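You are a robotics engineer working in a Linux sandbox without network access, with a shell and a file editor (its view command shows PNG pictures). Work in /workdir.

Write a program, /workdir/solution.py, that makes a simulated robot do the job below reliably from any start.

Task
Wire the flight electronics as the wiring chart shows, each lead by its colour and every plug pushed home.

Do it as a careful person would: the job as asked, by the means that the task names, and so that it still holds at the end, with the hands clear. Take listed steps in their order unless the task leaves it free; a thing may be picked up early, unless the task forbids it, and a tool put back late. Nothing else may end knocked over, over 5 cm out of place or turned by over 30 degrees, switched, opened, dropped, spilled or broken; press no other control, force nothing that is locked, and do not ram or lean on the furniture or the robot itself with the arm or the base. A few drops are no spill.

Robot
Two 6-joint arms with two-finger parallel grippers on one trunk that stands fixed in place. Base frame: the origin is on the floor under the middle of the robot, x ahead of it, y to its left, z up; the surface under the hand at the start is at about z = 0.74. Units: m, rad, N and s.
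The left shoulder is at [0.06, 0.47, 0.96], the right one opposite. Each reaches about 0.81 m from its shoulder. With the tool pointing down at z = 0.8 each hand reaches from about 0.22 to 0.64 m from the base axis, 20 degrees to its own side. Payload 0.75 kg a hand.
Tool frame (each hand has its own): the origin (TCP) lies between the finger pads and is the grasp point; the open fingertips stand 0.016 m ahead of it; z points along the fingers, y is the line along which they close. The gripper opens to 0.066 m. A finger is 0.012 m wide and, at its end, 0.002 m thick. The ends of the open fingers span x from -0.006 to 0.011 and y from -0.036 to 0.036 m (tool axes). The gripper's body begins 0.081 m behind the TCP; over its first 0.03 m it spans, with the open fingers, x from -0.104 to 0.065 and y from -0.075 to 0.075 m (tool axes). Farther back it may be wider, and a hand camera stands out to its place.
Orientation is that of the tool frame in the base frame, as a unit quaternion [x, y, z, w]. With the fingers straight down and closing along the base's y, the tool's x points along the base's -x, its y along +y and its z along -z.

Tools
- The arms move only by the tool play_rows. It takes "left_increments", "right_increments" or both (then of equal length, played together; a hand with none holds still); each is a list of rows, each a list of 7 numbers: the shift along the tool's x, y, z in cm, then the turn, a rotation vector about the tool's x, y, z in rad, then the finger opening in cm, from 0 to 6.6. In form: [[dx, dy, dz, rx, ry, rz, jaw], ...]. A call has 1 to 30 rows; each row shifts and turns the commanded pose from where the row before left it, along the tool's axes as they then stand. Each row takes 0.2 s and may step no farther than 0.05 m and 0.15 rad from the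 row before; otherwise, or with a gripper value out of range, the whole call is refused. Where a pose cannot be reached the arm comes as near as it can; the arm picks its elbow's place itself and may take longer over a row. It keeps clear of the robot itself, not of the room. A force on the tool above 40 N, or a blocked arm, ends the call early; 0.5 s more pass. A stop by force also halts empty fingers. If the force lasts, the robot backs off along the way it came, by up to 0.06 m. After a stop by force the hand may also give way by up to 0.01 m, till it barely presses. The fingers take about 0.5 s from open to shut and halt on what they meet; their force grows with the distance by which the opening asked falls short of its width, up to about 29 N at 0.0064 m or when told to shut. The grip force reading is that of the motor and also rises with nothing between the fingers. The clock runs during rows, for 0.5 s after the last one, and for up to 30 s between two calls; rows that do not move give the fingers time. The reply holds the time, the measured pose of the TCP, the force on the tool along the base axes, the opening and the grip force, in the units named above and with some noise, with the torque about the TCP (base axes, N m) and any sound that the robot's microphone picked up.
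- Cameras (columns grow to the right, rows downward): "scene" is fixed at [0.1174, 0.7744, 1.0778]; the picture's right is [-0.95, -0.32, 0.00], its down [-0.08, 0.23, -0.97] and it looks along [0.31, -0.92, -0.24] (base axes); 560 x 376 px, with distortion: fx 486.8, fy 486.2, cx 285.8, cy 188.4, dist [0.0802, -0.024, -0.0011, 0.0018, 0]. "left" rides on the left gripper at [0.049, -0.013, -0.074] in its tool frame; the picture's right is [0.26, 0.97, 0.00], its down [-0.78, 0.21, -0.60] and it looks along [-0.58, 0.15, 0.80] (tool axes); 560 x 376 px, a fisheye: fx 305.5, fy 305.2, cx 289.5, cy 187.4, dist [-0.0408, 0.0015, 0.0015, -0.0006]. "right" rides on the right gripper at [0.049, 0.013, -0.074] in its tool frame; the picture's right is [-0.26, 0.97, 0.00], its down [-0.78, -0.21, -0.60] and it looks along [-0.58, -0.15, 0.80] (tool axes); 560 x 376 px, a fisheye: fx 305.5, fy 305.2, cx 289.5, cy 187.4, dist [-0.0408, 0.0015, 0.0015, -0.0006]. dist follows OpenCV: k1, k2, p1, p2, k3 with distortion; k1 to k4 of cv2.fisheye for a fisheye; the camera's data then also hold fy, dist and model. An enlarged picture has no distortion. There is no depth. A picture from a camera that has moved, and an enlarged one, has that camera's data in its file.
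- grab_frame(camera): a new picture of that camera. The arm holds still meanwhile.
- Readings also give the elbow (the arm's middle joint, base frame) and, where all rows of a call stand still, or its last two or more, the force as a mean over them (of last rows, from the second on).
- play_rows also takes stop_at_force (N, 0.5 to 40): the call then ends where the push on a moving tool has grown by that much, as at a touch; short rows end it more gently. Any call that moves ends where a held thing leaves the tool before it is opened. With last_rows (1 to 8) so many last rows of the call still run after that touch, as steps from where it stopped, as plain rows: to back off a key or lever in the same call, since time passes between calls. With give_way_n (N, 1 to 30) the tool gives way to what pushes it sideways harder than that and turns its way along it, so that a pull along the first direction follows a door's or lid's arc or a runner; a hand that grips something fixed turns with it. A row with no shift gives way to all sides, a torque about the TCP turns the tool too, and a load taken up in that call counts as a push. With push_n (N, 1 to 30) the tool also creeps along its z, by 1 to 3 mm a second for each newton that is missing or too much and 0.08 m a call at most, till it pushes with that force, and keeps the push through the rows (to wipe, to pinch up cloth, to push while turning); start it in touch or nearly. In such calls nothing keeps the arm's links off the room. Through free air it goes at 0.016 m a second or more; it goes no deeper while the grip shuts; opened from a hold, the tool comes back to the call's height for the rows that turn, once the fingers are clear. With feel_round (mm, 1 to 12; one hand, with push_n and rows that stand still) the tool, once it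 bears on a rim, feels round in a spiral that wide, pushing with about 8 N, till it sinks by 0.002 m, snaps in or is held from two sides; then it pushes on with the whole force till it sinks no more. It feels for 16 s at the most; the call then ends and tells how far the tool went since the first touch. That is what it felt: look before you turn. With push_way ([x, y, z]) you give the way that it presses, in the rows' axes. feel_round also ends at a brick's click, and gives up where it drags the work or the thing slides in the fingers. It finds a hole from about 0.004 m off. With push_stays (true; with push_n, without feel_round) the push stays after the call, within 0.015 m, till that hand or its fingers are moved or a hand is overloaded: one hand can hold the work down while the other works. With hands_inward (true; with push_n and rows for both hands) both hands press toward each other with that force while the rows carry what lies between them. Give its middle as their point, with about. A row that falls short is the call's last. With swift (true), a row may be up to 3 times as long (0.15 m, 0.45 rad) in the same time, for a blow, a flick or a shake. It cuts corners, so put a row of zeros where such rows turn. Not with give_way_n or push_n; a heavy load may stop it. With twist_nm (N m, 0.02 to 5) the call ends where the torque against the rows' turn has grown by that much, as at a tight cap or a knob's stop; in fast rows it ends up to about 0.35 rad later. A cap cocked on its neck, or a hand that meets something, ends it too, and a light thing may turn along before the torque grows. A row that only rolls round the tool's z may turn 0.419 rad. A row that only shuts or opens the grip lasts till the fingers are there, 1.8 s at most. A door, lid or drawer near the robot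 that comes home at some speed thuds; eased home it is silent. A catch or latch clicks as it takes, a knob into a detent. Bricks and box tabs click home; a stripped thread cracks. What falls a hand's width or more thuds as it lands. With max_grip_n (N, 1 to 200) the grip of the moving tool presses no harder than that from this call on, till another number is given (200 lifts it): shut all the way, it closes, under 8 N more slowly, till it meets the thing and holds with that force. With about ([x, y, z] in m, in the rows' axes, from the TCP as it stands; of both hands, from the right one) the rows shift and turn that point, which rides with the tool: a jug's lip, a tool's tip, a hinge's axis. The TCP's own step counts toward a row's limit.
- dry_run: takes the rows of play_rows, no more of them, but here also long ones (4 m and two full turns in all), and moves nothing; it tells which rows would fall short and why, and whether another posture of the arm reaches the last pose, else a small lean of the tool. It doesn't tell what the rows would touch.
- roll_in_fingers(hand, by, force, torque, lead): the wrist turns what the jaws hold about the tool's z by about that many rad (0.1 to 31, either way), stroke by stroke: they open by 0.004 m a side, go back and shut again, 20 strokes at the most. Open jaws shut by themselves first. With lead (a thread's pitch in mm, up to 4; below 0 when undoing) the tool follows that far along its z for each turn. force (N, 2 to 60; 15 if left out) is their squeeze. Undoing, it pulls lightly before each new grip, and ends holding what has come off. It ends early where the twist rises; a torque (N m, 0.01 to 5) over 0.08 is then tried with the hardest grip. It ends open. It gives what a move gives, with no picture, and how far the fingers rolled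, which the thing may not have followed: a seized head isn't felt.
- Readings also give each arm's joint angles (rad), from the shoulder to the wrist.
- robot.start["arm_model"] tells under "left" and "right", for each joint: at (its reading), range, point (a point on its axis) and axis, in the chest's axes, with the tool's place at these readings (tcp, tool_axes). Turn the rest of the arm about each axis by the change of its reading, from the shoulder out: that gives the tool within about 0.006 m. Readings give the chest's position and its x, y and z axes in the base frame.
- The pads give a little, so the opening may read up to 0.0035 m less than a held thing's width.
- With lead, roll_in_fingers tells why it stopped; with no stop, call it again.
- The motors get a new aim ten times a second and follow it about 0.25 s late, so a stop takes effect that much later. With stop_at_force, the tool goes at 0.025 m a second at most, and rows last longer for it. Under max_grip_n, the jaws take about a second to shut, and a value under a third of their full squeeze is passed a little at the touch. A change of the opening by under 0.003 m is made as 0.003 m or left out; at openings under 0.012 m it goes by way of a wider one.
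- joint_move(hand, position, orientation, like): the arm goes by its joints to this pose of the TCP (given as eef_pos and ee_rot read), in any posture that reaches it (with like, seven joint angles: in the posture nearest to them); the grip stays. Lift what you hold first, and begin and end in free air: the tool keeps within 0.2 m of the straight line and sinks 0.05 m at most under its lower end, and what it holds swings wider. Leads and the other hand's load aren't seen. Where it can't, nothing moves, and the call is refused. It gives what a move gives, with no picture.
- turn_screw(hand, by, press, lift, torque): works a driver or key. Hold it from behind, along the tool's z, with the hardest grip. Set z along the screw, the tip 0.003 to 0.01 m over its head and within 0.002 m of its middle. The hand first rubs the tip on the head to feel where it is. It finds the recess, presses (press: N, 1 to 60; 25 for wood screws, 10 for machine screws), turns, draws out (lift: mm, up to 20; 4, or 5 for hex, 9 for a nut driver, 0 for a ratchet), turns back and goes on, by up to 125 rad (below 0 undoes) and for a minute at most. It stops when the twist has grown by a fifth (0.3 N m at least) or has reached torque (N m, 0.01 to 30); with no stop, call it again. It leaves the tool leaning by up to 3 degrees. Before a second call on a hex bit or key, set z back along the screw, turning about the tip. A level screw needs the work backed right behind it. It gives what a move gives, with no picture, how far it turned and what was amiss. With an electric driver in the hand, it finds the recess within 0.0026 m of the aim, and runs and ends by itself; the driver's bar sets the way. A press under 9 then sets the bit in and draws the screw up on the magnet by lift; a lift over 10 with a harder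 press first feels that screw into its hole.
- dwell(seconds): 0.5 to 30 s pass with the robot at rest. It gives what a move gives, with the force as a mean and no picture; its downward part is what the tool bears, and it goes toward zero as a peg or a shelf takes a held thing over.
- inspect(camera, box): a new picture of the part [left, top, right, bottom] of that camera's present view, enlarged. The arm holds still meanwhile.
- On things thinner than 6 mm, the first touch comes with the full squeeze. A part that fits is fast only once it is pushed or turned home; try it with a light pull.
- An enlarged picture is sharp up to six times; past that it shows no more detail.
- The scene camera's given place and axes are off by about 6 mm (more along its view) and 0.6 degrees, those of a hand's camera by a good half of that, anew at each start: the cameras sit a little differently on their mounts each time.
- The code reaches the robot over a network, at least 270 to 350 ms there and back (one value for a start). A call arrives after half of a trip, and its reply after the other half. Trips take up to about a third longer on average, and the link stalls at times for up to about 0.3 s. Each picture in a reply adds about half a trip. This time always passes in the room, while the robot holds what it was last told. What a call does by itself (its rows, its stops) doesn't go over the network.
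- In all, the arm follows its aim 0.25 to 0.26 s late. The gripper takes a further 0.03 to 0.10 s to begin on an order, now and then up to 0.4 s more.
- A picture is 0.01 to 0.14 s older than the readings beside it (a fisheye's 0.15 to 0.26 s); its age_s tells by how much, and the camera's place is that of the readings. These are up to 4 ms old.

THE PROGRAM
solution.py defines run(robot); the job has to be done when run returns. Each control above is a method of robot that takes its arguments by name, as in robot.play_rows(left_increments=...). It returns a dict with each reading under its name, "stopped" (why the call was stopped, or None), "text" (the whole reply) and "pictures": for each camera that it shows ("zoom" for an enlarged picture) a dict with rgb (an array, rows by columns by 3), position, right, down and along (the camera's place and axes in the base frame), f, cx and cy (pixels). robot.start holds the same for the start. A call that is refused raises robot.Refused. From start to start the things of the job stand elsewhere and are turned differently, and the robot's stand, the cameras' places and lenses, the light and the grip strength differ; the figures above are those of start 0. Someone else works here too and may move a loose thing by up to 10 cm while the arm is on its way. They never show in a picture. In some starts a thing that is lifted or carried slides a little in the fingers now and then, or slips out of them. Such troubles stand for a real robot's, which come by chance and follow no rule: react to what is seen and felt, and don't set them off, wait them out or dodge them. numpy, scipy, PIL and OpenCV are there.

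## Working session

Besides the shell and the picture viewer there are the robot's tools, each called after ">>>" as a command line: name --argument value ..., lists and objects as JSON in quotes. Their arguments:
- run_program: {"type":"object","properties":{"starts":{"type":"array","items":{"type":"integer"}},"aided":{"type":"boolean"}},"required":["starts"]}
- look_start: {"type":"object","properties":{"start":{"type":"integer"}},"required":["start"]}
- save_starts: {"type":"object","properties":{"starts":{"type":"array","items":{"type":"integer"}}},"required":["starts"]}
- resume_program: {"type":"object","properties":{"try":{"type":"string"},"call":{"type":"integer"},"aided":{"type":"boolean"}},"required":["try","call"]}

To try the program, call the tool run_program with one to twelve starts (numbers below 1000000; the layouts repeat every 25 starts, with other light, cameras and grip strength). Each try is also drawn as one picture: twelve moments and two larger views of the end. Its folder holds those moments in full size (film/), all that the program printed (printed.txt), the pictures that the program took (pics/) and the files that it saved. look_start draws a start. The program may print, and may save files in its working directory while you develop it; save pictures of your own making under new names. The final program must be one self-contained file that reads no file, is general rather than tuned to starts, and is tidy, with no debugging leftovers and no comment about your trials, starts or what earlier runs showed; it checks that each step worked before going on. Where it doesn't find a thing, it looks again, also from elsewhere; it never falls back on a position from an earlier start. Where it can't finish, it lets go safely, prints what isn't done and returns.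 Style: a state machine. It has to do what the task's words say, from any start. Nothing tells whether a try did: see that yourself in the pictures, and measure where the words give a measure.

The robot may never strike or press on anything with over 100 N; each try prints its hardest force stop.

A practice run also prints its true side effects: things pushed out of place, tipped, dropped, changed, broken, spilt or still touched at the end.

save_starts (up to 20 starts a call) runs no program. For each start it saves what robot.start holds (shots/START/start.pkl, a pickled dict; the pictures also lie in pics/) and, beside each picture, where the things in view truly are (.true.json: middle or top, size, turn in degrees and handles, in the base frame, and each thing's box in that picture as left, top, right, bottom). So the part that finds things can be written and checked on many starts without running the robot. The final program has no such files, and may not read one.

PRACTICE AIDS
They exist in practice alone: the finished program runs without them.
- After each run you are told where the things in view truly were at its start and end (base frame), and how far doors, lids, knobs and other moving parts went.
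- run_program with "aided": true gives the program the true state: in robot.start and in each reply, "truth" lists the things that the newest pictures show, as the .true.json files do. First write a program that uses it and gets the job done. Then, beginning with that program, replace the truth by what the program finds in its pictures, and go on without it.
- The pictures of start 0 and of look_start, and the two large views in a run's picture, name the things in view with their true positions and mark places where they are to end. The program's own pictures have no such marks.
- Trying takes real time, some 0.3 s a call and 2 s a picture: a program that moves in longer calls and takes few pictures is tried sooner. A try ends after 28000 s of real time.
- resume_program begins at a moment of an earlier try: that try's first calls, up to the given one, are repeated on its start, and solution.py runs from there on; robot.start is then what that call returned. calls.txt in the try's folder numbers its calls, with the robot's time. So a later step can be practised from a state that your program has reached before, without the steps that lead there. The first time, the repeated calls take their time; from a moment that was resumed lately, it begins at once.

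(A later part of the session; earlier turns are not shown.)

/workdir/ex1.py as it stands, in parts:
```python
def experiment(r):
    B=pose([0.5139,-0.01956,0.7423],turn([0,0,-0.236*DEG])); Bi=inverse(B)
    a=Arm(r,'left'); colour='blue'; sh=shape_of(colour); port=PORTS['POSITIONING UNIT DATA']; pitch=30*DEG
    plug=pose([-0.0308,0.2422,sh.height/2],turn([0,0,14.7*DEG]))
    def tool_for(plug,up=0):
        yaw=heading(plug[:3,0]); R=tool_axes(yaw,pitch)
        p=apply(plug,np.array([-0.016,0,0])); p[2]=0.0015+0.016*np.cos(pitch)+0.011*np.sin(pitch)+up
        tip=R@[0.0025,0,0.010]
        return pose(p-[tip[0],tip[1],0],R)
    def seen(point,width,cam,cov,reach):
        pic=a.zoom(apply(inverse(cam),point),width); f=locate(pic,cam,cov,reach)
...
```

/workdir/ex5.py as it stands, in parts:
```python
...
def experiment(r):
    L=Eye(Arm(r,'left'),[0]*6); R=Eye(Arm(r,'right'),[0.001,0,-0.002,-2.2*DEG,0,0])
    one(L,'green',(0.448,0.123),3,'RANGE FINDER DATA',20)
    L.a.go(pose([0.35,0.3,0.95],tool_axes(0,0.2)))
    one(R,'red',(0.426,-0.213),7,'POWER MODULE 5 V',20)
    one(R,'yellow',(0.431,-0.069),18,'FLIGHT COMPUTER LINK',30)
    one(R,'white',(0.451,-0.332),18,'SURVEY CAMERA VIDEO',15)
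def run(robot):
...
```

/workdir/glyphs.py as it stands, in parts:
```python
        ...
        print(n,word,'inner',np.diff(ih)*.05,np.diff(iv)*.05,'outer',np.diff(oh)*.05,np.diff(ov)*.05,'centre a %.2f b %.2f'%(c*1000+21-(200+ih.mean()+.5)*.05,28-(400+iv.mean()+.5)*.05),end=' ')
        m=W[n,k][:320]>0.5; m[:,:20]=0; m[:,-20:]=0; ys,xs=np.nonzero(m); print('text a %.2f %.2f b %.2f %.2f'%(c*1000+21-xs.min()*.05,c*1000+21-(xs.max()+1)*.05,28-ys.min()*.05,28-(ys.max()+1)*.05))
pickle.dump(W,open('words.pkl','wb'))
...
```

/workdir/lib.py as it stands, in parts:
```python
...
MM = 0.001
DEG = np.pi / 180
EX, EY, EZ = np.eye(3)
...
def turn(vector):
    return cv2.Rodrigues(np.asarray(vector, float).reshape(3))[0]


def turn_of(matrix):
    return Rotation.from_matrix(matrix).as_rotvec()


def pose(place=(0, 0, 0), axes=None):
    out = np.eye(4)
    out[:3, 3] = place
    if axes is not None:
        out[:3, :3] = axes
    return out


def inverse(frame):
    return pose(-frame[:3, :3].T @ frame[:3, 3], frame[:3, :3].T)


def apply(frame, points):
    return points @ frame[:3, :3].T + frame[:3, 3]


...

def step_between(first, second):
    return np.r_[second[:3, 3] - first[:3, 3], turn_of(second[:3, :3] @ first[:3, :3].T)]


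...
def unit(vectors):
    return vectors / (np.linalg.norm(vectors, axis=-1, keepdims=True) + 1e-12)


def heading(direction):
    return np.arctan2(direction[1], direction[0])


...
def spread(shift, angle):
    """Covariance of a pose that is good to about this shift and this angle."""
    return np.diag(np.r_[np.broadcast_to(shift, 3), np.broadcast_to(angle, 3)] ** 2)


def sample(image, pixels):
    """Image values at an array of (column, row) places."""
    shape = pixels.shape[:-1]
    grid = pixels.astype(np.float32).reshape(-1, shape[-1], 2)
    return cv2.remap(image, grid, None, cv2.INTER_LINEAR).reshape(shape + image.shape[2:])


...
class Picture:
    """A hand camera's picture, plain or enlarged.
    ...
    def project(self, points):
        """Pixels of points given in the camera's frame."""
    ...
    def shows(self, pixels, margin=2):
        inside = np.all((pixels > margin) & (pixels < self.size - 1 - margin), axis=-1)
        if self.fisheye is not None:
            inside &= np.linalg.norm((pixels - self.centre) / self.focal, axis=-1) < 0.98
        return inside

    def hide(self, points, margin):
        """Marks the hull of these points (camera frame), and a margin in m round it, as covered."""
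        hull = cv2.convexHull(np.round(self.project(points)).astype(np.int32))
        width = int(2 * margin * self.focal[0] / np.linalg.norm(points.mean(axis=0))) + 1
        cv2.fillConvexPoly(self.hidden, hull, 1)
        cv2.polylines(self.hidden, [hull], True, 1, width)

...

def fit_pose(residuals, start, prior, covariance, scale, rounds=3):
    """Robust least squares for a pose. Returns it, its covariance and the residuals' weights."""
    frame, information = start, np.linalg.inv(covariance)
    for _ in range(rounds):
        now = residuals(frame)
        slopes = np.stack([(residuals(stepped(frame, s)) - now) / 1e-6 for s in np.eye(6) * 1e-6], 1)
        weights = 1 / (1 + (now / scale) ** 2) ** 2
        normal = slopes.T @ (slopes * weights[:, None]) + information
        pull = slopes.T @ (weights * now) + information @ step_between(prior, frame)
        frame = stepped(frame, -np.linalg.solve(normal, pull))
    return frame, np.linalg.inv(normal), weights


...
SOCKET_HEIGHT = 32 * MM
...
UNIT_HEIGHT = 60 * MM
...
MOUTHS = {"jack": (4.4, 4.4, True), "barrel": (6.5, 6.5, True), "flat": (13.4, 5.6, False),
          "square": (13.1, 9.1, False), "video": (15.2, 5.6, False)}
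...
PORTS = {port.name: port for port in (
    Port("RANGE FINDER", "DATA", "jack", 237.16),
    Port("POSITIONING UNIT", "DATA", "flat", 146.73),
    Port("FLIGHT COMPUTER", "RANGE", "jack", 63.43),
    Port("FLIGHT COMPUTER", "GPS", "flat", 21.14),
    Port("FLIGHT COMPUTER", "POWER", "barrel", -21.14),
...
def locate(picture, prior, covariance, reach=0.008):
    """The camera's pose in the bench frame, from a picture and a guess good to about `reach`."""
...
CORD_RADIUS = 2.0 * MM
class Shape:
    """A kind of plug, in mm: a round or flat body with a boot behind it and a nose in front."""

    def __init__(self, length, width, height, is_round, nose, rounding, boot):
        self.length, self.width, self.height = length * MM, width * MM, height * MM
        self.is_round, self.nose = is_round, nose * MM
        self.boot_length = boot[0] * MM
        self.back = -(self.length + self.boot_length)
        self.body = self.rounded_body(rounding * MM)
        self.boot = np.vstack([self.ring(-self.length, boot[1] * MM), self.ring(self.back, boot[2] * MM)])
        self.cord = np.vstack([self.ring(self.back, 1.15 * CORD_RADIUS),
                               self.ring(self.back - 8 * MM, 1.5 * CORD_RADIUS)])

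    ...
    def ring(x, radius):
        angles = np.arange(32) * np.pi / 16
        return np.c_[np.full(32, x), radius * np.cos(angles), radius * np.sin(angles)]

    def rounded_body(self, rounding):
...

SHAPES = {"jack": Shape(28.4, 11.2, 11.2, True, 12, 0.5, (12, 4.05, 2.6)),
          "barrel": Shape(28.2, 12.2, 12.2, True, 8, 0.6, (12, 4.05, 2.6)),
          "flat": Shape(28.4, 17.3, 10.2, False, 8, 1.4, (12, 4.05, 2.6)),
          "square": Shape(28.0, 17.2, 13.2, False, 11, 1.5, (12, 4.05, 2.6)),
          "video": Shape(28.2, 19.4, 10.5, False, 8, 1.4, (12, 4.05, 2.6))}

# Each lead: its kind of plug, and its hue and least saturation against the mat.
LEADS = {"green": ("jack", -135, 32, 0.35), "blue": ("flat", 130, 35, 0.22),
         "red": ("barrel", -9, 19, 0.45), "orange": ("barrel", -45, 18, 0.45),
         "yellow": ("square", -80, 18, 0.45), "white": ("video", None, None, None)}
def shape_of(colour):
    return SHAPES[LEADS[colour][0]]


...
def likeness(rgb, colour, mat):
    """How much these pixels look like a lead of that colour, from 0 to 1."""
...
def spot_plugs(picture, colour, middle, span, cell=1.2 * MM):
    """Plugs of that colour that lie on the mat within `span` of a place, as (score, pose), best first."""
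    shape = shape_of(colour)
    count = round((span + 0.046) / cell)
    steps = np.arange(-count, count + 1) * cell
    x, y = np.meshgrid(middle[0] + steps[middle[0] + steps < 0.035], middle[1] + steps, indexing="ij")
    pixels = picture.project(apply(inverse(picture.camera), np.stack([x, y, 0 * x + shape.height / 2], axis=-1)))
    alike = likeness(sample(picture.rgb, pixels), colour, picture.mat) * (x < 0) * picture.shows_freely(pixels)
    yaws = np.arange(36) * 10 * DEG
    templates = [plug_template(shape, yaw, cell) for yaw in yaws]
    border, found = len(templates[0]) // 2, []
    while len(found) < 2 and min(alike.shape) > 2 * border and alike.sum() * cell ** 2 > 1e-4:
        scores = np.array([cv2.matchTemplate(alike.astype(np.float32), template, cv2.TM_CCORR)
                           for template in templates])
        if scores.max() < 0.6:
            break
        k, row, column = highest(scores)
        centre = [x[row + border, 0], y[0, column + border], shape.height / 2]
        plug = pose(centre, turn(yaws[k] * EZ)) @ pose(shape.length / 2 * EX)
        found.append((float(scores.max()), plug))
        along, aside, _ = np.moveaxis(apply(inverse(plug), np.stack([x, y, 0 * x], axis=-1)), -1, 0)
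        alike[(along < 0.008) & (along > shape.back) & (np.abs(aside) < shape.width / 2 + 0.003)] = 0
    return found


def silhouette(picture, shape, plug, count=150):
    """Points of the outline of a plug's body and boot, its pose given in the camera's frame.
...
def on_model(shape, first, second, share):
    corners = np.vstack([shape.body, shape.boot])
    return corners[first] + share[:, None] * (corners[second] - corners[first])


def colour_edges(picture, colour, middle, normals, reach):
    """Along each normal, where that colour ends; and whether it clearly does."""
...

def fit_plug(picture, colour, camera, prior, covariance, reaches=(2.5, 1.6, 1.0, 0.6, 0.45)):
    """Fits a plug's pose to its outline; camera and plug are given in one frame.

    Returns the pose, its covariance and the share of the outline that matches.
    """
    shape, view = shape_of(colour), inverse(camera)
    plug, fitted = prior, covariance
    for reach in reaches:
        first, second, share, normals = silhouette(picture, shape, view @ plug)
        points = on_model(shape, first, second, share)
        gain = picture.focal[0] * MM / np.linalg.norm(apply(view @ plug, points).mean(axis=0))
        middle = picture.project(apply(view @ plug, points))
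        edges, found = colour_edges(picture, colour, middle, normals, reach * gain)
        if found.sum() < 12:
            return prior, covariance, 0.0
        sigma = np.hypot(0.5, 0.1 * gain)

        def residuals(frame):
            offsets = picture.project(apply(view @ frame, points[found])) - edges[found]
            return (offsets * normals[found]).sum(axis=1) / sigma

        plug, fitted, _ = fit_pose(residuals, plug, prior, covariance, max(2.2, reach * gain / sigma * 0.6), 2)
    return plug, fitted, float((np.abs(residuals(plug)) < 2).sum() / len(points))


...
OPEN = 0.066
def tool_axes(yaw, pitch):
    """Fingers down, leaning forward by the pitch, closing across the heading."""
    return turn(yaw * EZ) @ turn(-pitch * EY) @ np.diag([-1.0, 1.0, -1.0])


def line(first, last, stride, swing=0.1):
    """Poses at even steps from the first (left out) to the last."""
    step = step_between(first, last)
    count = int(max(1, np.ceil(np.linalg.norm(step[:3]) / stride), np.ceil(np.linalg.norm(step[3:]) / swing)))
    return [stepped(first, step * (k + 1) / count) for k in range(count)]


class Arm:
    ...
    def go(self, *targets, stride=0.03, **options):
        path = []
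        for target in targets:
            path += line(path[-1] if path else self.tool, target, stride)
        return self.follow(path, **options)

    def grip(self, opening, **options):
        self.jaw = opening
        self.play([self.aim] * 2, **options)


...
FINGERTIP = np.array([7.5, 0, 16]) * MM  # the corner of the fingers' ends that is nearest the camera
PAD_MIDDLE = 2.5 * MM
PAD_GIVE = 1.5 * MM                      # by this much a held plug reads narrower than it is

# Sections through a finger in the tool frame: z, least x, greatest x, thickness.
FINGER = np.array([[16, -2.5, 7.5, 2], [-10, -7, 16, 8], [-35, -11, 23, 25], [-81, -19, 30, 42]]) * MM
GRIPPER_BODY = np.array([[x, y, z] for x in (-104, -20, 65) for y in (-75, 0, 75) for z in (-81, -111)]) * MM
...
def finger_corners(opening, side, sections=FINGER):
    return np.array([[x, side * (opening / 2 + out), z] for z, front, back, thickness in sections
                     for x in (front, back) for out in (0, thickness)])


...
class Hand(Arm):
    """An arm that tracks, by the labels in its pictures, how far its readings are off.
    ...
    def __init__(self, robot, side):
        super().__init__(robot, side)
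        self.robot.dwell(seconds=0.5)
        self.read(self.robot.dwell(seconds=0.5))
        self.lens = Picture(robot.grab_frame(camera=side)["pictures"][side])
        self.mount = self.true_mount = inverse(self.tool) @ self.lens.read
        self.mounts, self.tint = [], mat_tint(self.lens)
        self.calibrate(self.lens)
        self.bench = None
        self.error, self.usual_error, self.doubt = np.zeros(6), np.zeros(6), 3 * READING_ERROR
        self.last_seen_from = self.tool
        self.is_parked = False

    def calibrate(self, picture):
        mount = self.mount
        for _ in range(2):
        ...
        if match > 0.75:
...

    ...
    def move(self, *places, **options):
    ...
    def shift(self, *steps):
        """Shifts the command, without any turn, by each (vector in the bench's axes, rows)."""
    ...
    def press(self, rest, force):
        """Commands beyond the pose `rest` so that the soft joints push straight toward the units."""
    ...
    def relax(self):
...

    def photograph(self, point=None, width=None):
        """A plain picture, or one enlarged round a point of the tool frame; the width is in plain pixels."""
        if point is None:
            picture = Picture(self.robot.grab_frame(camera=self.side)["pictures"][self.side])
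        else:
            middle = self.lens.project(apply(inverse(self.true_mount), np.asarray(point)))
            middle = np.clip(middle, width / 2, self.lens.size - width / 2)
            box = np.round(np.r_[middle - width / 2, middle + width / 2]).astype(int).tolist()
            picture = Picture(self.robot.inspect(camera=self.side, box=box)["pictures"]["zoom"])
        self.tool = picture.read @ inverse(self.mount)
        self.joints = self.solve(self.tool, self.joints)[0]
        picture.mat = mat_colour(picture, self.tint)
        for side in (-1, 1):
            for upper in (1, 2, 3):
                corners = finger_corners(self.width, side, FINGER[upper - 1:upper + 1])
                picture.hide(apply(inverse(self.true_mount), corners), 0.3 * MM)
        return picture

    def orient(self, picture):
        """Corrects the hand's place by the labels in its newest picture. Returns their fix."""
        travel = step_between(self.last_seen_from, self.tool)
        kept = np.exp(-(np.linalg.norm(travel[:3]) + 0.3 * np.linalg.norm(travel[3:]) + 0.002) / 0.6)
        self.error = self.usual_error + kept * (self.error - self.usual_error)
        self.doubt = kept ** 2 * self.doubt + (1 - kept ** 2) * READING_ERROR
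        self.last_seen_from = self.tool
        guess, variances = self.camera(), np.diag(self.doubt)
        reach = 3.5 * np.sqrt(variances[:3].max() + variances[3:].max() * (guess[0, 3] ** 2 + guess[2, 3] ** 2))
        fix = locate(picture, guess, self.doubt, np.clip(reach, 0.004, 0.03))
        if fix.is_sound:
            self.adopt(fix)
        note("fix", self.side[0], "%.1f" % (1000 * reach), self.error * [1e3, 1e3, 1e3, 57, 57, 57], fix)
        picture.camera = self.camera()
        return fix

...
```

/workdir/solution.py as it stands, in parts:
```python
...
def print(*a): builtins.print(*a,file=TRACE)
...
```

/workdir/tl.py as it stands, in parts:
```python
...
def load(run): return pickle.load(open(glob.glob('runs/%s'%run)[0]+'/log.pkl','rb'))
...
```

View /workdir/tmp/a.png

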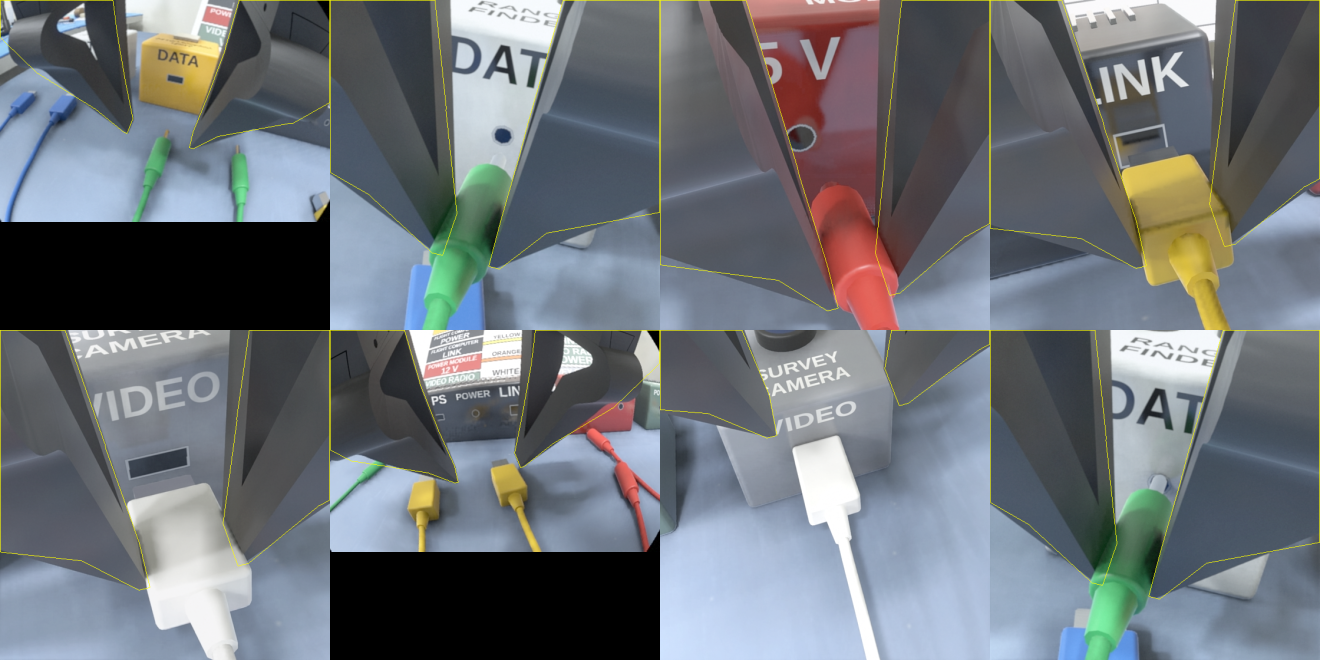

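```bash
cd /workdir; python3 - <<'E'
s=open('src/a_geom.py').read()
a=s.index('    def hide('); b=s.index('def fit_pose')
s=s[:a]+'''    def hide(self, points, margin=0.0, rank=1):
        """Marks the hull of these points (camera frame) as covered; nearer covers have a higher rank."""
        hull = cv2.convexHull(np.round(self.project(points)).astype(np.int32))
        width = int(2 * margin * self.focal[0] / np.linalg.norm(points.mean(axis=0))) + 1
        cover = cv2.polylines(cv2.fillConvexPoly(np.zeros_like(self.hidden), hull, rank), [hull], True, rank, width)
        self.hidden = np.maximum(self.hidden, cover)

    def shows_freely(self, pixels, margin=2, rank=0):
        return self.shows(pixels, margin) & (sample(self.hidden, pixels) <= rank)


'''+s[b:]
s=s.replace('''def step_between(''','''def shifted(frame, shift):
    return pose(frame[:3, 3] + shift, frame[:3, :3])


def step_between(''')
open('src/a_geom.py','w').write(s)

s=open('src/f_hand.py').read()
s=s.replace('''# Sections through a finger in the tool frame: z, least x, greatest x, thickness.
FINGER = np.array([[16, -2.5, 7.5, 2], [-10, -7, 16, 8], [-35, -11, 23, 25], [-81, -19, 30, 42]]) * MM''','''# Sections through a finger in the tool frame: z, least and greatest x, least and greatest y beyond the opening.
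FINGER = np.array([[16, -2.5, 7.5, 0, 2], [-10, -7, 15, 2.6, 12], [-35, -11, 21, 5, 28], [-81, -19, 30, 10, 42]]) * MM''')
s=s.replace('''for z, front, back, thickness in sections
                     for x in (front, back) for out in (0, thickness)])''','''for z, front, back, inner, outer in sections
                     for x in (front, back) for out in (inner, outer)])''')
a=s.index('    def photograph'); b=s.index('        self.tool = picture.read @')
s=s[:a]+'''    def photograph(self, points=None):
        """A plain picture, or an enlarged one that holds these points of the tool frame."""
        if points is None:
            picture = Picture(self.robot.grab_frame(camera=self.side)["pictures"][self.side])
        else:
            pixels = self.lens.project(apply(inverse(self.true_mount), np.asarray(points)))
            half = np.clip(np.ptp(pixels, axis=0).max() / 2 + 8, 60, 140)
            middle = np.clip((pixels.min(axis=0) + pixels.max(axis=0)) / 2, half, self.lens.size - half)
            box = np.round(np.r_[middle - half, middle + half]).astype(int).tolist()
            picture = Picture(self.robot.inspect(camera=self.side, box=box)["pictures"]["zoom"])
'''+s[b:]
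s=s.replace("picture.hide(apply(inverse(self.true_mount), corners), 0.3 * MM)","picture.hide(apply(inverse(self.true_mount), corners), rank=1 + int(side * self.mount[1, 3] > 0))")
s=s.replace("        self.robot.dwell(seconds=0.5)\n        self.read(self.robot.dwell(seconds=0.5))\n","        self.read(robot.dwell(seconds=1.0))\n")
s=s.replace('''[1e3, 1e3, 1e3, 57, 57, 57], fix)''','''[1e3, 1e3, 1e3, 57, 57, 57], "%.2f %.2f" % (fix.support, fix.quality))''')
open('src/f_hand.py','w').write(s)

s=open('src/d_plug.py').read()
s=s.replace('''    alike = likeness(sample(picture.rgb, pixels), colour, picture.mat) * (x < 0) * picture.shows_freely(pixels)
''','''    on_mat = x + (x - picture.camera[0, 3]) * shape.height / 2 / picture.camera[2, 3] < -0.003
    alike = likeness(sample(picture.rgb, pixels), colour, picture.mat) * on_mat * picture.shows_freely(pixels)
''')
s=s.replace('''    def __init__(self, length, width, height, is_round, nose, rounding, boot):
        self.length, self.width, self.height = length * MM, width * MM, height * MM
        self.is_round, self.nose = is_round, nose * MM
        self.boot_length = boot[0] * MM
        self.back = -(self.length + self.boot_length)
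        self.body = self.rounded_body(rounding * MM)
        self.boot = np.vstack([self.ring(-self.length, boot[1] * MM), self.ring(self.back, boot[2] * MM)])
''','''    def __init__(self, kind, length, width, height, nose, rounding):
        self.length, self.width, self.height, self.nose = np.array([length, width, height, nose]) * MM
        self.back = -(self.length + 12 * MM)
        mouth_width, mouth_height, self.is_round = MOUTHS[kind]
        self.tip = np.array([[x, y * mouth_width * MM / 2, z * mouth_height * MM / 2]
                             for x in (0, self.nose) for y in (-1, 1) for z in (-1, 1)])
        self.body = self.rounded_body(rounding * MM)
        self.boot = np.vstack([self.ring(-self.length, 4.05 * MM), self.ring(self.back, 2.6 * MM)])
''')
a=s.index('SHAPES = {'); b=s.index('# Each lead:')
s=s[:a]+'''SHAPES = {"jack": Shape("jack", 28.4, 11.2, 11.2, 12, 0.5), "barrel": Shape("barrel", 28.2, 12.2, 12.2, 8, 0.6),
          "flat": Shape("flat", 28.4, 17.3, 10.2, 8, 1.4), "square": Shape("square", 28.0, 17.2, 13.2, 11, 1.5),
          "video": Shape("video", 28.2, 19.4, 10.5, 8, 1.4)}

'''+s[b:]
a=s.index('def fit_plug')
s=s[:a]+'''def fit_plug(picture, colour, camera, prior, covariance, reach, rank=0):
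    """Fits a plug's pose to its outline, from a guess good to about `reach`. Both poses are in one frame.

    Returns the pose and the share of the outline in sight that matches.
    """
    shape, view, plug = shape_of(colour), inverse(camera), prior
    for reach in np.geomspace(reach, 0.45 * MM, 2 + int(2.2 * np.log(reach / (0.45 * MM)))):
        first, second, share, normals = silhouette(picture, shape, view @ plug)
        points = on_model(shape, first, second, share)
        gain = picture.focal[0] / np.linalg.norm(apply(view @ plug, points).mean(axis=0))
        middle = picture.project(apply(view @ plug, points))
        in_sight = picture.shows_freely(middle[None], 8, rank)[0]
        edges, found = colour_edges(picture, colour, middle, normals, reach * gain)
        found &= in_sight
        if found.sum() < 12:
            return prior, 0.0
        sigma = 1.5 * np.hypot(0.5, 0.1 * MM * gain)

        def residuals(frame):
            offsets = picture.project(apply(view @ frame, points[found])) - edges[found]
            return (offsets * normals[found]).sum(axis=1) / sigma

        plug = fit_pose(residuals, plug, prior, covariance, max(1.5, 0.6 * reach * gain / sigma), 2)[0]
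    return plug, float((np.abs(residuals(plug)) < 1.35).sum() / max(in_sight.sum(), 0.6 * len(points)))


def hide_plug(picture, shape, plug, margin):
    """Marks a plug, its pose given in the camera's frame, as covering what is behind it."""
    for part in (shape.tip, shape.body, shape.boot, shape.cord):
        picture.hide(apply(plug, part), margin)


'''
open('src/d_plug.py','w').write(s)
E
cat > src/g_plan.py <<'E'
# ---------------------------------------------------------------------------------------------
# Planning: where and how to take a plug, and in which order.
# ---------------------------------------------------------------------------------------------

# The wiring chart: each lead's two sockets, the left one first.
WIRING = {"green": ("RANGE FINDER DATA", "FLIGHT COMPUTER RANGE"),
          "blue": ("POSITIONING UNIT DATA", "FLIGHT COMPUTER GPS"),
          "red": ("FLIGHT COMPUTER POWER", "POWER MODULE 5 V"),
          "yellow": ("FLIGHT COMPUTER LINK", "VIDEO RADIO LINK"),
          "orange": ("POWER MODULE 12 V", "VIDEO RADIO POWER"),
          "white": ("VIDEO RADIO VIDEO", "SURVEY CAMERA VIDEO")}
COLOUR_AT = {name: colour for colour, names in WIRING.items() for name in names}

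CARRY_HEIGHT = 0.062   # of a carried plug
TRAVEL_HEIGHT = 0.10   # of the empty tool
STAGING_GAP = 0.045    # from here the mat is behind a held plug in the picture
FINGER_ROOM = 4.5 * MM  # a finger's end needs this much free mat beside a plug


def middle_of(plug):
    return apply(plug, np.array([-0.015, 0, 0]))


def at_socket(port, depth=None, aside=0.0, up=0.0):
    """The plug's pose with its nose this deep in the socket (home if not given)."""
    nose = SHAPES[port.kind].nose
    return pose(port.place + [0 if depth is None else depth - nose, aside, up])


def grasp_place(plug, shape, pitch, station, aside=0.0):
    """The tool's place for taking a plug `station` behind its shoulder, the fingers reaching to its underside."""
    axes = tool_axes(heading(plug[:3, 0]), pitch)
    reach = shape.height / 2 + 0.3 * MM - (FINGERTIP[0] - PAD_MIDDLE) * np.sin(pitch)
    pad = np.array([PAD_MIDDLE, 0, FINGERTIP[2] - reach / np.cos(pitch)])
    return pose(apply(plug, np.array([-station, aside, 0])) - axes @ pad, axes)


def strikes(place, opening, ports):
    """Whether the gripper would touch the units, the chart behind them or the plugs in these ports."""
    fingers = [finger_corners(opening, side) for side in (-1, 1)]
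    fingers += [(corners[4:] + corners[:-4]) / 2 for corners in fingers]
    x, _, z = apply(place, np.vstack([GRIPPER_BODY] + fingers)).T
    if np.any((x > -0.002) & (z < UNIT_HEIGHT + 0.018)) or np.any(x > 0.045 + 0.17 * z):
        return True
    for port in ports:
        shape = SHAPES[port.kind]
        x, y, z = apply(inverse(place), port.place - np.outer(np.arange(0, 0.052, 0.004), EX)).T
        front, back, _, outer = (np.interp(-z, -FINGER[:, 0], column) for column in FINGER.T[1:])
        radius = np.where(np.arange(len(x)) * 0.004 < shape.length, shape.width / 2, 0.004) + 0.001
        if np.any((z < FINGERTIP[2] + radius) & (x > front - 0.005) & (x < back + 0.005)
                  & (np.abs(y) < opening / 2 + outer + radius)):
            return True
    return False


def free_room(picture, colour, plug, stations):
    """For each station along a lying plug, how far the mat is free to the right and left of its axis."""
    shape, cell = shape_of(colour), 0.5 * MM
    along, aside = np.meshgrid(np.arange(-0.08, 0.01, cell), np.arange(-0.03, 0.0301, cell), indexing="ij")
    points = apply(plug, np.stack([along, aside, 0 * along + CORD_RADIUS - shape.height / 2], axis=-1))
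    pixels = picture.project(apply(inverse(picture.camera), points))
    rgb = sample(picture.rgb, pixels)
    others = np.max([likeness(rgb, other, picture.mat) for other in LEADS if other != colour], axis=0)
    own = likeness(rgb, colour, picture.mat) * ((along > shape.back) | (np.abs(aside) > 0.012))
    taken = (np.maximum(others, own) > 0.6) & picture.shows_freely(pixels) & (points[..., 0] < -0.006)
    taken = cv2.morphologyEx(taken.astype(np.uint8), cv2.MORPH_OPEN, np.ones((4, 4), np.uint8)) > 0
    room = []
    for station in stations:
        blocked = aside[taken & (np.abs(along + station) < 0.009)]
        room.append((-blocked[blocked <= 0].max(initial=-0.03), blocked[blocked >= 0].min(initial=0.03)))
    return np.array(room)


class Grasp:
    """A way to take a plug: with which hand and lean, where along it, and with the fingers how far apart."""

    def __init__(self, hand, shape, pitch, station, room):
        self.hand, self.shape, self.pitch, self.station = hand, shape, pitch, station
        self.width = shape.width if station < shape.length else 0.007 if station < -shape.back else 2 * CORD_RADIUS
        self.spare = np.min(room) - self.width / 2 - FINGER_ROOM
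        right, left = np.clip((np.array(room) - self.width / 2 - 2.5 * MM) / 2, 1.5 * MM, 7 * MM)
        self.opening, self.aside = self.width + right + left, (left - right) / 2

    def place(self, plug):
        return grasp_place(plug, self.shape, self.pitch, self.station, self.aside)

    def held(self, plug):
        """The plug's pose in the tool frame once the fingers have centred it."""
        return inverse(grasp_place(plug, self.shape, self.pitch, self.station)) @ plug


def way_through(*places):
    return [places[0]] + [place for first, last in zip(places, places[1:]) for place in line(first, last, 0.07, 0.3)]


def lifted(plug):
    """Where a plug goes from the mat: up and a little back, clear of the plugs that are in."""
    place = plug[:3, 3] - 0.015 * plug[:3, 0]
    return pose([min(place[0], -0.05), place[1], CARRY_HEIGHT], plug[:3, :3])


def choose_grasp(hands, colour, plug, goals, stations, rooms, pitches, ports):
    """The easiest grasp with which a hand can take the plug and carry it through the goal poses, or None."""
    shape, best, least = shape_of(colour), None, np.inf
    for hand in hands:
        for pitch in pitches:
            grasps = [Grasp(hand, shape, pitch, station, room) for station, room in zip(stations, rooms)]
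            grasps = [grasp for grasp in grasps if not strikes(grasp.place(plug), grasp.opening, ports)]
            if not grasps:
                continue
            grasp = max(grasps, key=lambda way: min(way.spare, 0.004) - 0.2 * abs(way.station - 0.018))
            tool = inverse(grasp.held(plug))
            ease = hand.ease(way_through(*(goal @ tool for goal in [plug, lifted(plug)] + goals)))
            lever = abs(apply(hand.bench, goals[-1][:3, 3])[1] - hand.pivots[0, 1])
            cost = abs(pitch - 17 * DEG) / (10 * DEG) + 2 * (1 - ease) + 5 * lever - min(grasp.spare, 0) / MM
            if ease > 0 and cost < least:
                best, least = grasp, cost
    return best


def viewing_place(hand, point, ports):
    """A place from which the hand's camera sees a point of the mat between the open fingers, or None."""
    facing = heading(apply(hand.bench, point) - hand.pivots[0])
    for yaw, pitch in [(yaw, pitch) for yaw in (0, facing / 2) for pitch in np.array([3, 12, 22, 32]) * DEG]:
        axes = tool_axes(yaw, pitch)
        eye = hand.true_mount[:3, 3]
        ray = axes @ unit(FINGERTIP * [0.5, 0, 1] - eye)
        place = pose(point + ray * 0.185 / ray[2] - axes @ eye, axes)
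        if hand.ease([place]) > 0.3 and not strikes(place, OPEN, ports):
            return place
    return None


E
cat > src/h_job.py <<'E'
# ---------------------------------------------------------------------------------------------
# The job: a state machine. Each state is a method that returns the next one.
# ---------------------------------------------------------------------------------------------

SURVEY = (("right", -0.2), ("right", -0.42), ("left", 0.0), ("left", 0.2))
PARKING = {"left": (0.34, 0.3, 0.93), "right": (0.34, -0.44, 0.93)}
TRIES_PER_SOCKET = 7


def search_bench(picture):
    """The best fix of a picture over all the places where the row of units may stand."""
    doubt = spread([0.03, 0.03, 0.006], 3 * DEG)
    return max((locate(picture, inverse(pose([x, y, 0.737])) @ picture.read, doubt, 0.035)
                for x in np.arange(0.47, 0.63, 0.03) for y in np.arange(-0.085, 0.07, 0.035)),
               key=lambda fix: fix.support * fix.is_sound)


def bench_from(sightings):
    """The bench's pose in the base frame, from pairs of a camera's read pose and its fix."""
    def residuals(bench):
        return np.concatenate([step_between(read, bench @ camera) / np.repeat([0.005, 2.5 * DEG], 3)
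                               for read, camera in sightings])

    guess = pose(np.mean([read[:3, 3] - camera[:3, 3] for read, camera in sightings], axis=0))
    return fit_pose(residuals, guess, guess, spread(0.1, [0.001, 0.001, 0.2]), 4.0)[0]


class Job:
    def __init__(self, robot):
        self.hands = {side: Hand(robot, side) for side in ("right", "left")}
        self.lying = {colour: [] for colour in WIRING}
        self.seated = set()
        self.tries = {name: 0 for name in PORTS}
        self.hand = self.port = self.colour = self.shape = None
        self.plug = self.view = self.grasp = self.held = self.spot = None
        self.pokes = []

    def run(self):
        state = self.survey
        while state is not None:
            note("STATE", state.__name__)
            state = state()

    # ----- helpers

    def filled_ports(self):
        return [PORTS[name] for name in self.seated]

    def use(self, hand):
        """Makes this hand the working one and gets the other out of its way."""
        for other in self.hands.values():
            if other is not hand and not other.is_parked:
                self.park(other)
        self.hand = hand

    def park(self, hand):
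        hand.jaw = OPEN
        here = hand.tool
        hand.go(shifted(here, max(0.0, 0.86 - here[2, 3]) * EZ), pose(PARKING[hand.side], tool_axes(0, 5 * DEG)), stride=0.04)
        hand.is_parked = True

    def travel(self, place):
        """Takes the empty hand to a place, over everything that lies on the way."""
        here = self.hand.place()
        ends = [shifted(end, max(0.0, TRAVEL_HEIGHT - end[2, 3]) * EZ) for end in (here, place)]
        is_near = np.linalg.norm((here - place)[:2, 3]) < 0.015
        return self.hand.move(*([] if is_near else ends), place, stride=0.035)

    def record_plugs(self, picture, colours):
        """Brings the list of lying plugs up to date with a picture."""
        view = inverse(picture.camera)
        for port in self.filled_ports():
            hide_plug(picture, SHAPES[port.kind], view @ at_socket(port), 0.002)
        for colour in colours:
            loose = sum(name not in self.seated for name in WIRING[colour])
            found = [plug for _, plug in spot_plugs(picture, colour, [-0.13, picture.camera[1, 3]], 0.2)] if loose else []
            clear = [plug for plug in found if self.is_in_sight(picture, plug)]
            unseen = [plug for plug in self.lying[colour] if not self.is_in_sight(picture, plug)]
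            self.lying[colour] = []
            for plug in clear + unseen + found:
                if all(np.linalg.norm(middle_of(plug) - middle_of(other)) > 0.012 + 0.02 * (not any(plug is one for one in clear))
                       for other in self.lying[colour]):
                    self.lying[colour].append(plug)
            del self.lying[colour][loose:]

    @staticmethod
    def is_in_sight(picture, plug):
        corners = apply(plug, np.array([[x, y, 0] for x in (0.004, -0.02, -0.044) for y in (-0.008, 0.008)]))
        pixels = picture.project(apply(inverse(picture.camera), corners))
        return picture.shows_freely(pixels[None]).all() and np.linalg.norm(corners[0] - picture.camera[:3, 3]) < 0.36

    def fit_lying(self, picture, plug, reach):
        """Fits a plug that lies on the mat, or partly on a cord."""
        doubt = self.hand.doubt
        level = pose([*plug[:2, 3], self.shape.height / 2], turn(heading(plug[:3, 0]) * EZ))
        flat = spread([reach, reach, MM], [DEG, DEG, 8 * DEG]) + np.diag(np.diag(doubt))
        fitted, match = fit_plug(picture, self.colour, picture.camera, level, flat, reach)
        if match < 0.75:
            tilted = fit_plug(picture, self.colour, picture.camera, level, flat + spread(3 * MM, 10 * DEG), reach)
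            if tilted[1] > match + 0.1:
                return tilted
        return fitted, match

    def tip(self):
        """The held plug's tip from the middle of the socket's mouth: (depth, left, up) and its turn."""
        return step_between(pose(self.port.place), self.hand.place() @ self.held @ pose(self.shape.nose * EX))

    def holding(self, plug):
        """The tool's place at which the held plug has this pose."""
        return plug @ inverse(self.held)

    def holds_plug(self):
        return abs(self.hand.width + PAD_GIVE - self.grasp.width) < 2 * MM

    def sight(self, is_first=False):
        """Measures the held plug and the socket in one picture. Returns whether both were found."""
        hand = self.hand
        label = apply(inverse(hand.place()), self.port.place + [0, 0, 0.026])
        picture = hand.photograph([label, apply(self.held, np.array([self.shape.back, 0, -0.003]))])
        pad = apply(self.held, -self.grasp.station * EX)

        def fit(pivot, slack, reach):
            guess = pose(pad, turn(pivot * EY)) @ pose(-pad) @ self.held
            return fit_plug(picture, self.colour, hand.true_mount, guess,
                            slack ** 2 * spread([2.5 * MM, 0.7 * MM, 2.5 * MM], [1.5 * DEG, 6 * DEG, 1.5 * DEG]), reach, 1)

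        held, match = fit(0, 1, 3 * MM) if is_first else fit(0, 0.25, 0.9 * MM)
        if match < 0.55:
            held, match = max([(held, match)] + [fit(pivot * DEG, 1, 2.5 * MM) for pivot in (0, -10, 10, -22, 22)],
                              key=lambda found: found[1])
        if match > 0.4:
            self.held = held
        hide_plug(picture, self.shape, inverse(hand.true_mount) @ self.held, 0.8 * MM)
        fix = hand.orient(picture)
        note("held", self.held, "%.2f" % match, "tip", self.tip())
        return match > 0.4 and fix.is_sound

    def gap_at(self, port, picture):
        """How far the plug in this port stands out beyond its home, or None if the picture shows none."""
        colour, home = COLOUR_AT[port.name], at_socket(port)
        fits = [fit_plug(picture, colour, picture.camera, shifted(home, -out * EX),
                         spread([2 * MM, 0.4 * MM, 0.4 * MM], 1.5 * DEG), 2 * MM) for out in (0, 0.004, 0.008)]
        plug, match = max(fits, key=lambda found: found[1])
        note("gap", port.name, [(round(-1000 * plug[0, 3], 1), round(match, 2)) for plug, match in fits], step_between(home, plug))
        return -plug[0, 3] if match > 0.45 else None

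    # ----- states

    def survey(self):
        """Finds the row of units by its labels, and the plugs in front of it."""
        for back, pitch in ((0.0, 5 * DEG), (0.05, 15 * DEG)):
            shots = []
            for side, y in SURVEY:
                hand = self.hands[side]
                hand.go(pose([0.36 - back, y, 0.92], tool_axes(0, pitch)), stride=0.04)
                wide = hand.photograph()
                hand.calibrate(wide)
                close = hand.photograph([[-0.012, -0.038, 0.016], [-0.012, 0.038, 0.016], [-0.07, 0, 0.016]])
                shots.append((hand, wide, close, search_bench(close)))
                note("survey", side, "%.2f %.2f" % (shots[-1][3].support, shots[-1][3].quality), hand.true_mount)
            good = [(close.read, fix.camera) for _, _, close, fix in shots if fix.is_sound and fix.support > 1.6]
            if len(good) >= 2:
                break
            self.park(self.hands["left"])
        else:
            print("The row of units was not found.")
            return self.finish
        bench = bench_from(good)
        note("bench", bench)
        for hand, wide, close, _ in shots:
            hand.bench, now = bench, hand.tool
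            hand.tool = close.read @ inverse(hand.mount)
            hand.orient(close)
            wide.camera, hand.tool = close.camera, now
            self.record_plugs(wide, WIRING)
        note("lying", {colour: [(*np.round(1000 * middle_of(plug)[:2]).astype(int).tolist(), round(heading(plug[:3, 0]) / DEG)) for plug in plugs] for colour, plugs in self.lying.items()})
        return self.choose

    def choose(self):
        """Picks the socket to fill next."""
        open_ports = [name for name in ORDER if name not in self.seated and self.tries[name] < TRIES_PER_SOCKET]
        if not open_ports:
            return self.finish
        self.port = PORTS[open_ports[0]]
        self.colour = COLOUR_AT[self.port.name]
        self.shape = shape_of(self.colour)
        note("=====", self.colour, self.port.name)
        return self.find

    def wanted_plug(self):
        """The lying plug for the present socket: the left one of two goes to the left socket."""
        plugs = sorted(self.lying[self.colour], key=lambda plug: -middle_of(plug)[1])
        return plugs[-WIRING[self.colour].index(self.port.name)] if plugs else None

    def find(self):
        """Looks at the plug from above; if it is not where it was last seen, searches the mat."""
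        self.tries[self.port.name] += 1
        if self.tries[self.port.name] > TRIES_PER_SOCKET:
            return self.choose
        search = sorted((np.array([x, y, 0]) for x in (-0.08, -0.2) for y in np.arange(-0.52, 0.35, 0.11)),
                        key=lambda point: np.linalg.norm(point - self.port.place - [-0.1, 0, 0]))
        for _ in range(len(search) + 4):
            plug = self.wanted_plug()
            if plug is None and not search:
                break
            point = search.pop(0) if plug is None else middle_of(plug)
            hands = sorted(self.hands.values(), key=lambda hand: abs(
                apply(hand.bench, (point + self.port.place) / 2)[1] - hand.pivots[0, 1]))
            ways = [(hand, viewing_place(hand, point, self.filled_ports())) for hand in hands]
            ways = [way for way in ways if way[1] is not None]
            if not ways:
                self.lying[self.colour] = [other for other in self.lying[self.colour] if other is not plug]
                continue
            self.use(ways[0][0])
            self.hand.jaw = OPEN
            self.travel(ways[0][1])
            self.view = self.hand.photograph()
            self.hand.orient(self.view)
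            self.record_plugs(self.view, [self.colour])
            seen = self.wanted_plug()
            if seen is not None and np.linalg.norm(middle_of(seen) - point) < 0.04:
                self.plug, match = self.fit_lying(self.view, seen, 4 * MM)
                note("found", self.plug, "%.2f" % match)
                if match > 0.4:
                    return self.plan
                self.lying[self.colour] = [other for other in self.lying[self.colour] if other is not seen]
        return self.choose

    def plan(self):
        """Chooses a grasp that serves for plugging in, or else one for laying the plug in a better spot."""
        hide_plug(self.view, self.shape, inverse(self.view.camera) @ self.plug, 0.7 * MM)
        stations = np.array([15, 18, 21, 9, 12, 24, 34, 50, 62]) * MM
        rooms = free_room(self.view, self.colour, self.plug, stations)
        hands, ports = list(self.hands.values()), self.filled_ports()
        goals = [at_socket(self.port, -STAGING_GAP, up=CARRY_HEIGHT - SOCKET_HEIGHT), at_socket(self.port, -STAGING_GAP),
                 at_socket(self.port)]
        self.spot = None
        self.grasp = choose_grasp(hands, self.colour, self.plug, goals, stations[:3], rooms[:3], np.arange(15, 46, 5) * DEG, ports)
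        note("rooms", rooms.ravel() * 1000)
        if self.grasp is None or self.grasp.spare < -1.5 * MM:
            middle = middle_of(self.plug)
            y = middle[1] + np.clip(self.port.place[1] - middle[1], -0.04, 0.04)
            self.spot = pose([np.clip(self.plug[0, 3] - 0.05, -0.2, -0.1), y, self.shape.height / 2])
            self.grasp = choose_grasp(hands, self.colour, self.plug, [self.spot], stations, rooms, np.arange(5, 46, 10) * DEG, ports)
        if self.grasp is None:
            return self.choose
        note("grasp", self.grasp.hand.side, "pitch %d station %d opening %.1f aside %.1f spare %.1f" % (round(self.grasp.pitch / DEG), round(self.grasp.station / MM), self.grasp.opening / MM, self.grasp.aside / MM, self.grasp.spare / MM), "relay" if self.spot is not None else "")
        return self.pick

    def pick(self):
        """Hovers over the plug, looks once more, and takes it."""
        grasp, hand = self.grasp, self.grasp.hand
        self.use(hand)
        hand.jaw = grasp.opening
        for _ in range(3):
            hover = grasp.place(self.plug)
            hover = shifted(hover, 0.02 / hover[2, 2] * hover[:3, 2])
            self.travel(hover)
            picture = hand.photograph(apply(inverse(hand.place()) @ self.plug,
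                                            np.array([[0.03, 0, 0.04], [self.shape.back - 0.008, 0, -0.006]])))
            hand.orient(picture)
            plug, match = self.fit_lying(picture, self.plug, 6 * MM)
            note("hover", plug, "%.2f" % match)
            if match < 0.4:
                return self.find
            change, self.plug = step_between(self.plug, plug), plug
            if np.linalg.norm(change[:2]) < 0.006 and abs(change[5]) < 10 * DEG:
                break
        place = grasp.place(self.plug)
        hand.move(shifted(place, 0.013 / place[2, 2] * place[:3, 2]), place, stride=0.006)
        miss = step_between(place, hand.place())
        hand.grip(0.0)
        note("gripped", miss, "width %.1f" % (1000 * hand.width))
        if not self.holds_plug():
            return self.let_go
        self.held = shifted(grasp.held(self.plug), -(place[:3, :3].T @ miss[:3]) * [1, 0, 1])
        return self.carry if self.spot is None else self.lay

    def lay(self):
        """Draws the plug to a spot where it is free and points at the units."""
        low = [shifted(plug, 0.008 * EZ) for plug in (self.plug, self.spot)]
        self.hand.move(*map(self.holding, low + [self.spot]), stride=0.012)
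        self.lying[self.colour] = [self.spot if plug is self.wanted_plug() else plug for plug in self.lying[self.colour]]
        return self.let_go

    def let_go(self):
        """Opens the fingers over the mat and rises, to look for the plug again."""
        hand = self.hand
        hand.grip(max(hand.width + 0.008, self.grasp.opening))
        place = hand.place()
        hand.move(shifted(place, -0.04 * place[:3, 2]), stride=0.015)
        return self.find

    def carry(self):
        """Brings the plug before its socket and measures how it lies in the fingers."""
        above = at_socket(self.port, -STAGING_GAP, up=CARRY_HEIGHT - SOCKET_HEIGHT)
        way = [shifted(self.plug, 0.012 * EZ), lifted(self.plug), above, at_socket(self.port, -STAGING_GAP, up=0.004)]
        self.hand.move(*map(self.holding, way), stride=0.018)
        note("carried", "width %.1f" % (1000 * self.hand.width))
        if not self.holds_plug():
            return self.let_go
        self.pokes = []
        return self.align if self.sight(is_first=True) or self.sight(is_first=True) else self.put_back

    def put_back(self):
        """Lays the held plug on the mat before its socket, to take it anew."""
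        self.spot = pose([-0.1, self.port.place[1], self.shape.height / 2 + MM])
        self.hand.move(*map(self.holding, [at_socket(self.port, -0.07), self.spot]), stride=0.012)
        self.lying[self.colour] = [self.spot if plug is self.wanted_plug() else plug for plug in self.lying[self.colour]]
        return self.let_go

    def align(self):
        """Comes straight at the socket from behind and stops a little short, in line with it."""
        for _ in range(3):
            self.hand.move(*(self.holding(at_socket(self.port, -gap)) for gap in (0.028, 0.011, 0.009, 0.009)), stride=0.007)
            if not self.holds_plug():
                return self.let_go
            is_seen = self.sight()
            tip = self.tip()
            if is_seen and np.linalg.norm(tip[1:3]) < 3 * MM and np.linalg.norm(tip[3 + self.shape.is_round:]) < 2.5 * DEG:
                return self.probe
        return self.probe if is_seen else self.put_back

    def probe(self):
        """Sets the tip on the socket and feels with a light push whether it goes in."""
        hand, tip = self.hand, self.tip()
        aim = np.array([(0, 0), (0, 0), (0, -0.5), (0, 0.5), (0.5, 0), (-0.5, 0), (0, -1), (0, 1)][len(self.pokes)]) * MM
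        hand.shift((np.r_[-tip[0] - 0.002, aim - tip[1:3]], 3), (0.0052 * EX, 6))
        touch = self.tip()
        note("poke", touch, hand.force)
        self.rest, self.pushed_from = hand.aim, hand.place()
        hand.press(self.rest, 5)
        note("probe", self.tip(), hand.force)
        self.pokes.append(touch)
        if self.tip()[0] > 2.6 * MM:
            return self.push
        if not self.holds_plug():
            return self.let_go
        hand.relax()
        note("missed", self.sight())
        return self.align if len(self.pokes) < 8 else self.put_back

    def push(self):
        """Pushes harder step by step till the plug snaps home."""
        hand = self.hand
        for force in (9, 13, 17, 21, 25, 29):
            if "snap" in hand.text or "click" in hand.text or hand.stopped:
                break
            gone = (hand.place() - self.pushed_from)[:3, 3]
            self.rest = shifted(self.rest, hand.bench[:3, :3] @ [0, 0, -gone[2]])
            hand.press(shifted(self.rest, gone[0] * hand.bench[:3, 0]), force)
            note("push", force, self.tip(), hand.force)
        hand.relax()
        note("relaxed", self.tip(), self.sight())
        return self.release

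    def release(self):
        """Lets go, rises, and looks whether the plug is home."""
        hand = self.hand
        hand.grip(self.shape.width + 0.011)
        place = hand.place()
        hand.move(shifted(place, -0.03 * place[:3, 2]), shifted(place, [-0.035, 0, 0.05]), stride=0.015)
        hand.grip(0.045)
        picture = hand.photograph(apply(inverse(hand.place()), self.port.place + [[0, 0, 0.03], [-0.055, 0, -0.005]]))
        hide_plug(picture, self.shape, inverse(hand.camera()) @ at_socket(self.port), 0)
        hand.orient(picture)
        picture.hidden[:] = 0
        gap = self.gap_at(self.port, picture)
        self.lying[self.colour] = [plug for plug in self.lying[self.colour] if plug is not self.wanted_plug()]
        if gap is not None:
            self.seated.add(self.port.name)
        return self.choose

    def finish(self):
        """Takes both hands clear and tells what is not done."""
        for hand in self.hands.values():
            self.park(hand)
        for name, colour in COLOUR_AT.items():
            if name not in self.seated:
                print(f"Not done: the {colour} lead is not home in {name}.")
        return None


ORDER = ["FLIGHT COMPUTER RANGE", "RANGE FINDER DATA", "FLIGHT COMPUTER GPS", "POSITIONING UNIT DATA",
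         "FLIGHT COMPUTER POWER", "POWER MODULE 5 V", "SURVEY CAMERA VIDEO", "POWER MODULE 12 V", "VIDEO RADIO POWER",
         "VIDEO RADIO VIDEO", "FLIGHT COMPUTER LINK", "VIDEO RADIO LINK"]


def run(robot):
    Job(robot).run()
E
cat > dev.py <<'E'

# ======== development wrapper ========
import pickle, time, io, glob, traceback
np.set_printoptions(suppress=True,precision=1,linewidth=250)
LOG=[]; TRACE=io.StringIO(); REPLAY=None; REC=None; LIMIT=900
def fmt(x):
    if isinstance(x,np.ndarray):
        if x.shape==(4,4): x=np.r_[x[:3,3]*1000,turn_of(x[:3,:3])/DEG]
        elif x.shape==(6,) and np.abs(x[:3]).max()<0.3 and np.abs(x).max()<1: x=x*[1e3,1e3,1e3,57.3,57.3,57.3]
        return '['+' '.join('%.1f'%v for v in x.ravel())+']'
    return str(x)
def note(*a): print(REC.n if REC else 0,*map(fmt,a),file=TRACE)
class Rec:
    def __init__(s,r):
        s.r=r; s.n=0; s.Refused=r.Refused; s.start=r.start; s.old=[]
        if REPLAY:
            s.start,L=pickle.load(open(glob.glob('/workdir/runs/%s/log.pkl'%REPLAY[0])[0],'rb')); s.old=L[:REPLAY[1]]
        s.last=s.start
    def __getattr__(s,name):
        def f(**k):
            if s.n>=LIMIT: raise RuntimeError('call limit')
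            if s.n<len(s.old):
                n0,k0,o,_=s.old[s.n]; assert n0==name,(s.n,n0,name)
                for key in k:
                    if key.endswith('increments') and (np.shape(k[key])!=np.shape(k0.get(key)) or not np.allclose(k[key],k0[key],atol=2e-3)): note('REPLAY DIFFERS')
                k=k0
            else: o=getattr(s.r,name)(**k)
            s.n+=1
            if 'clock' in o:
                s.last=o
                extra=[l for l in o['text'].split('\n') if not l.startswith(('left','right','chest','clock','stops so'))]
                if extra or o['stopped']: note('  TEXT t=%.0f'%o['clock'],o['stopped'] or '',' / '.join(extra)[:260])
            LOG.append((name,k,o,s.last))
            return o
        return f
    def save(s): pickle.dump((s.start,LOG),open('log.pkl','wb')); open('trace.txt','w').write(TRACE.getvalue())
final_run=run
def run(robot):
    global REC
    REC=Rec(robot)
    try: final_run(REC)
    except Exception: print(traceback.format_exc()[-700:]); note(traceback.format_exc())
    finally: REC.save()
E
cat > build.sh <<'E'
#!/bin/bash
# build.sh -> lib.py + solution.py with dev wrapper;  build.sh final -> clean solution.py
cd /workdir
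cat src/a_*.py src/[c-y]_*.py > tmp/body.py
cat src/[a-y]_*.py > lib.py; echo -e "\ndef note(*a): pass" >> lib.py
if [ "$1" == final ]; then cat src/[a-y]_*.py | grep -v '^ *note(' > solution.py
else cat src/[a-y]_*.py dev.py > solution.py; fi
python3 -m py_compile solution.py && rm -rf __pycache__
E
./build.sh
cat > fake.py <<'E'
# offline replay of a logged run through the current solution.py:  fake.py RUN [n]
import sys,pickle,glob,os
src=open('/workdir/solution.py').read(); run=sys.argv[1]
s,L=pickle.load(open(glob.glob('/workdir/runs/%s/log.pkl'%run)[0],'rb'))
G={'__name__':'sol'}; exec(compile(src,'solution.py','exec'),G)
G['REPLAY']=(run,int(sys.argv[2]) if len(sys.argv)>2 else len(L))
class R:
    Refused=Exception; start=s
G['Rec'].save=lambda s: open('/workdir/tmp/trace.txt','w').write(G['TRACE'].getvalue())
G['run'](R())
E
sed -i 's/LIMIT=900/LIMIT=75/' solution.py
```

```text
(no output)
```

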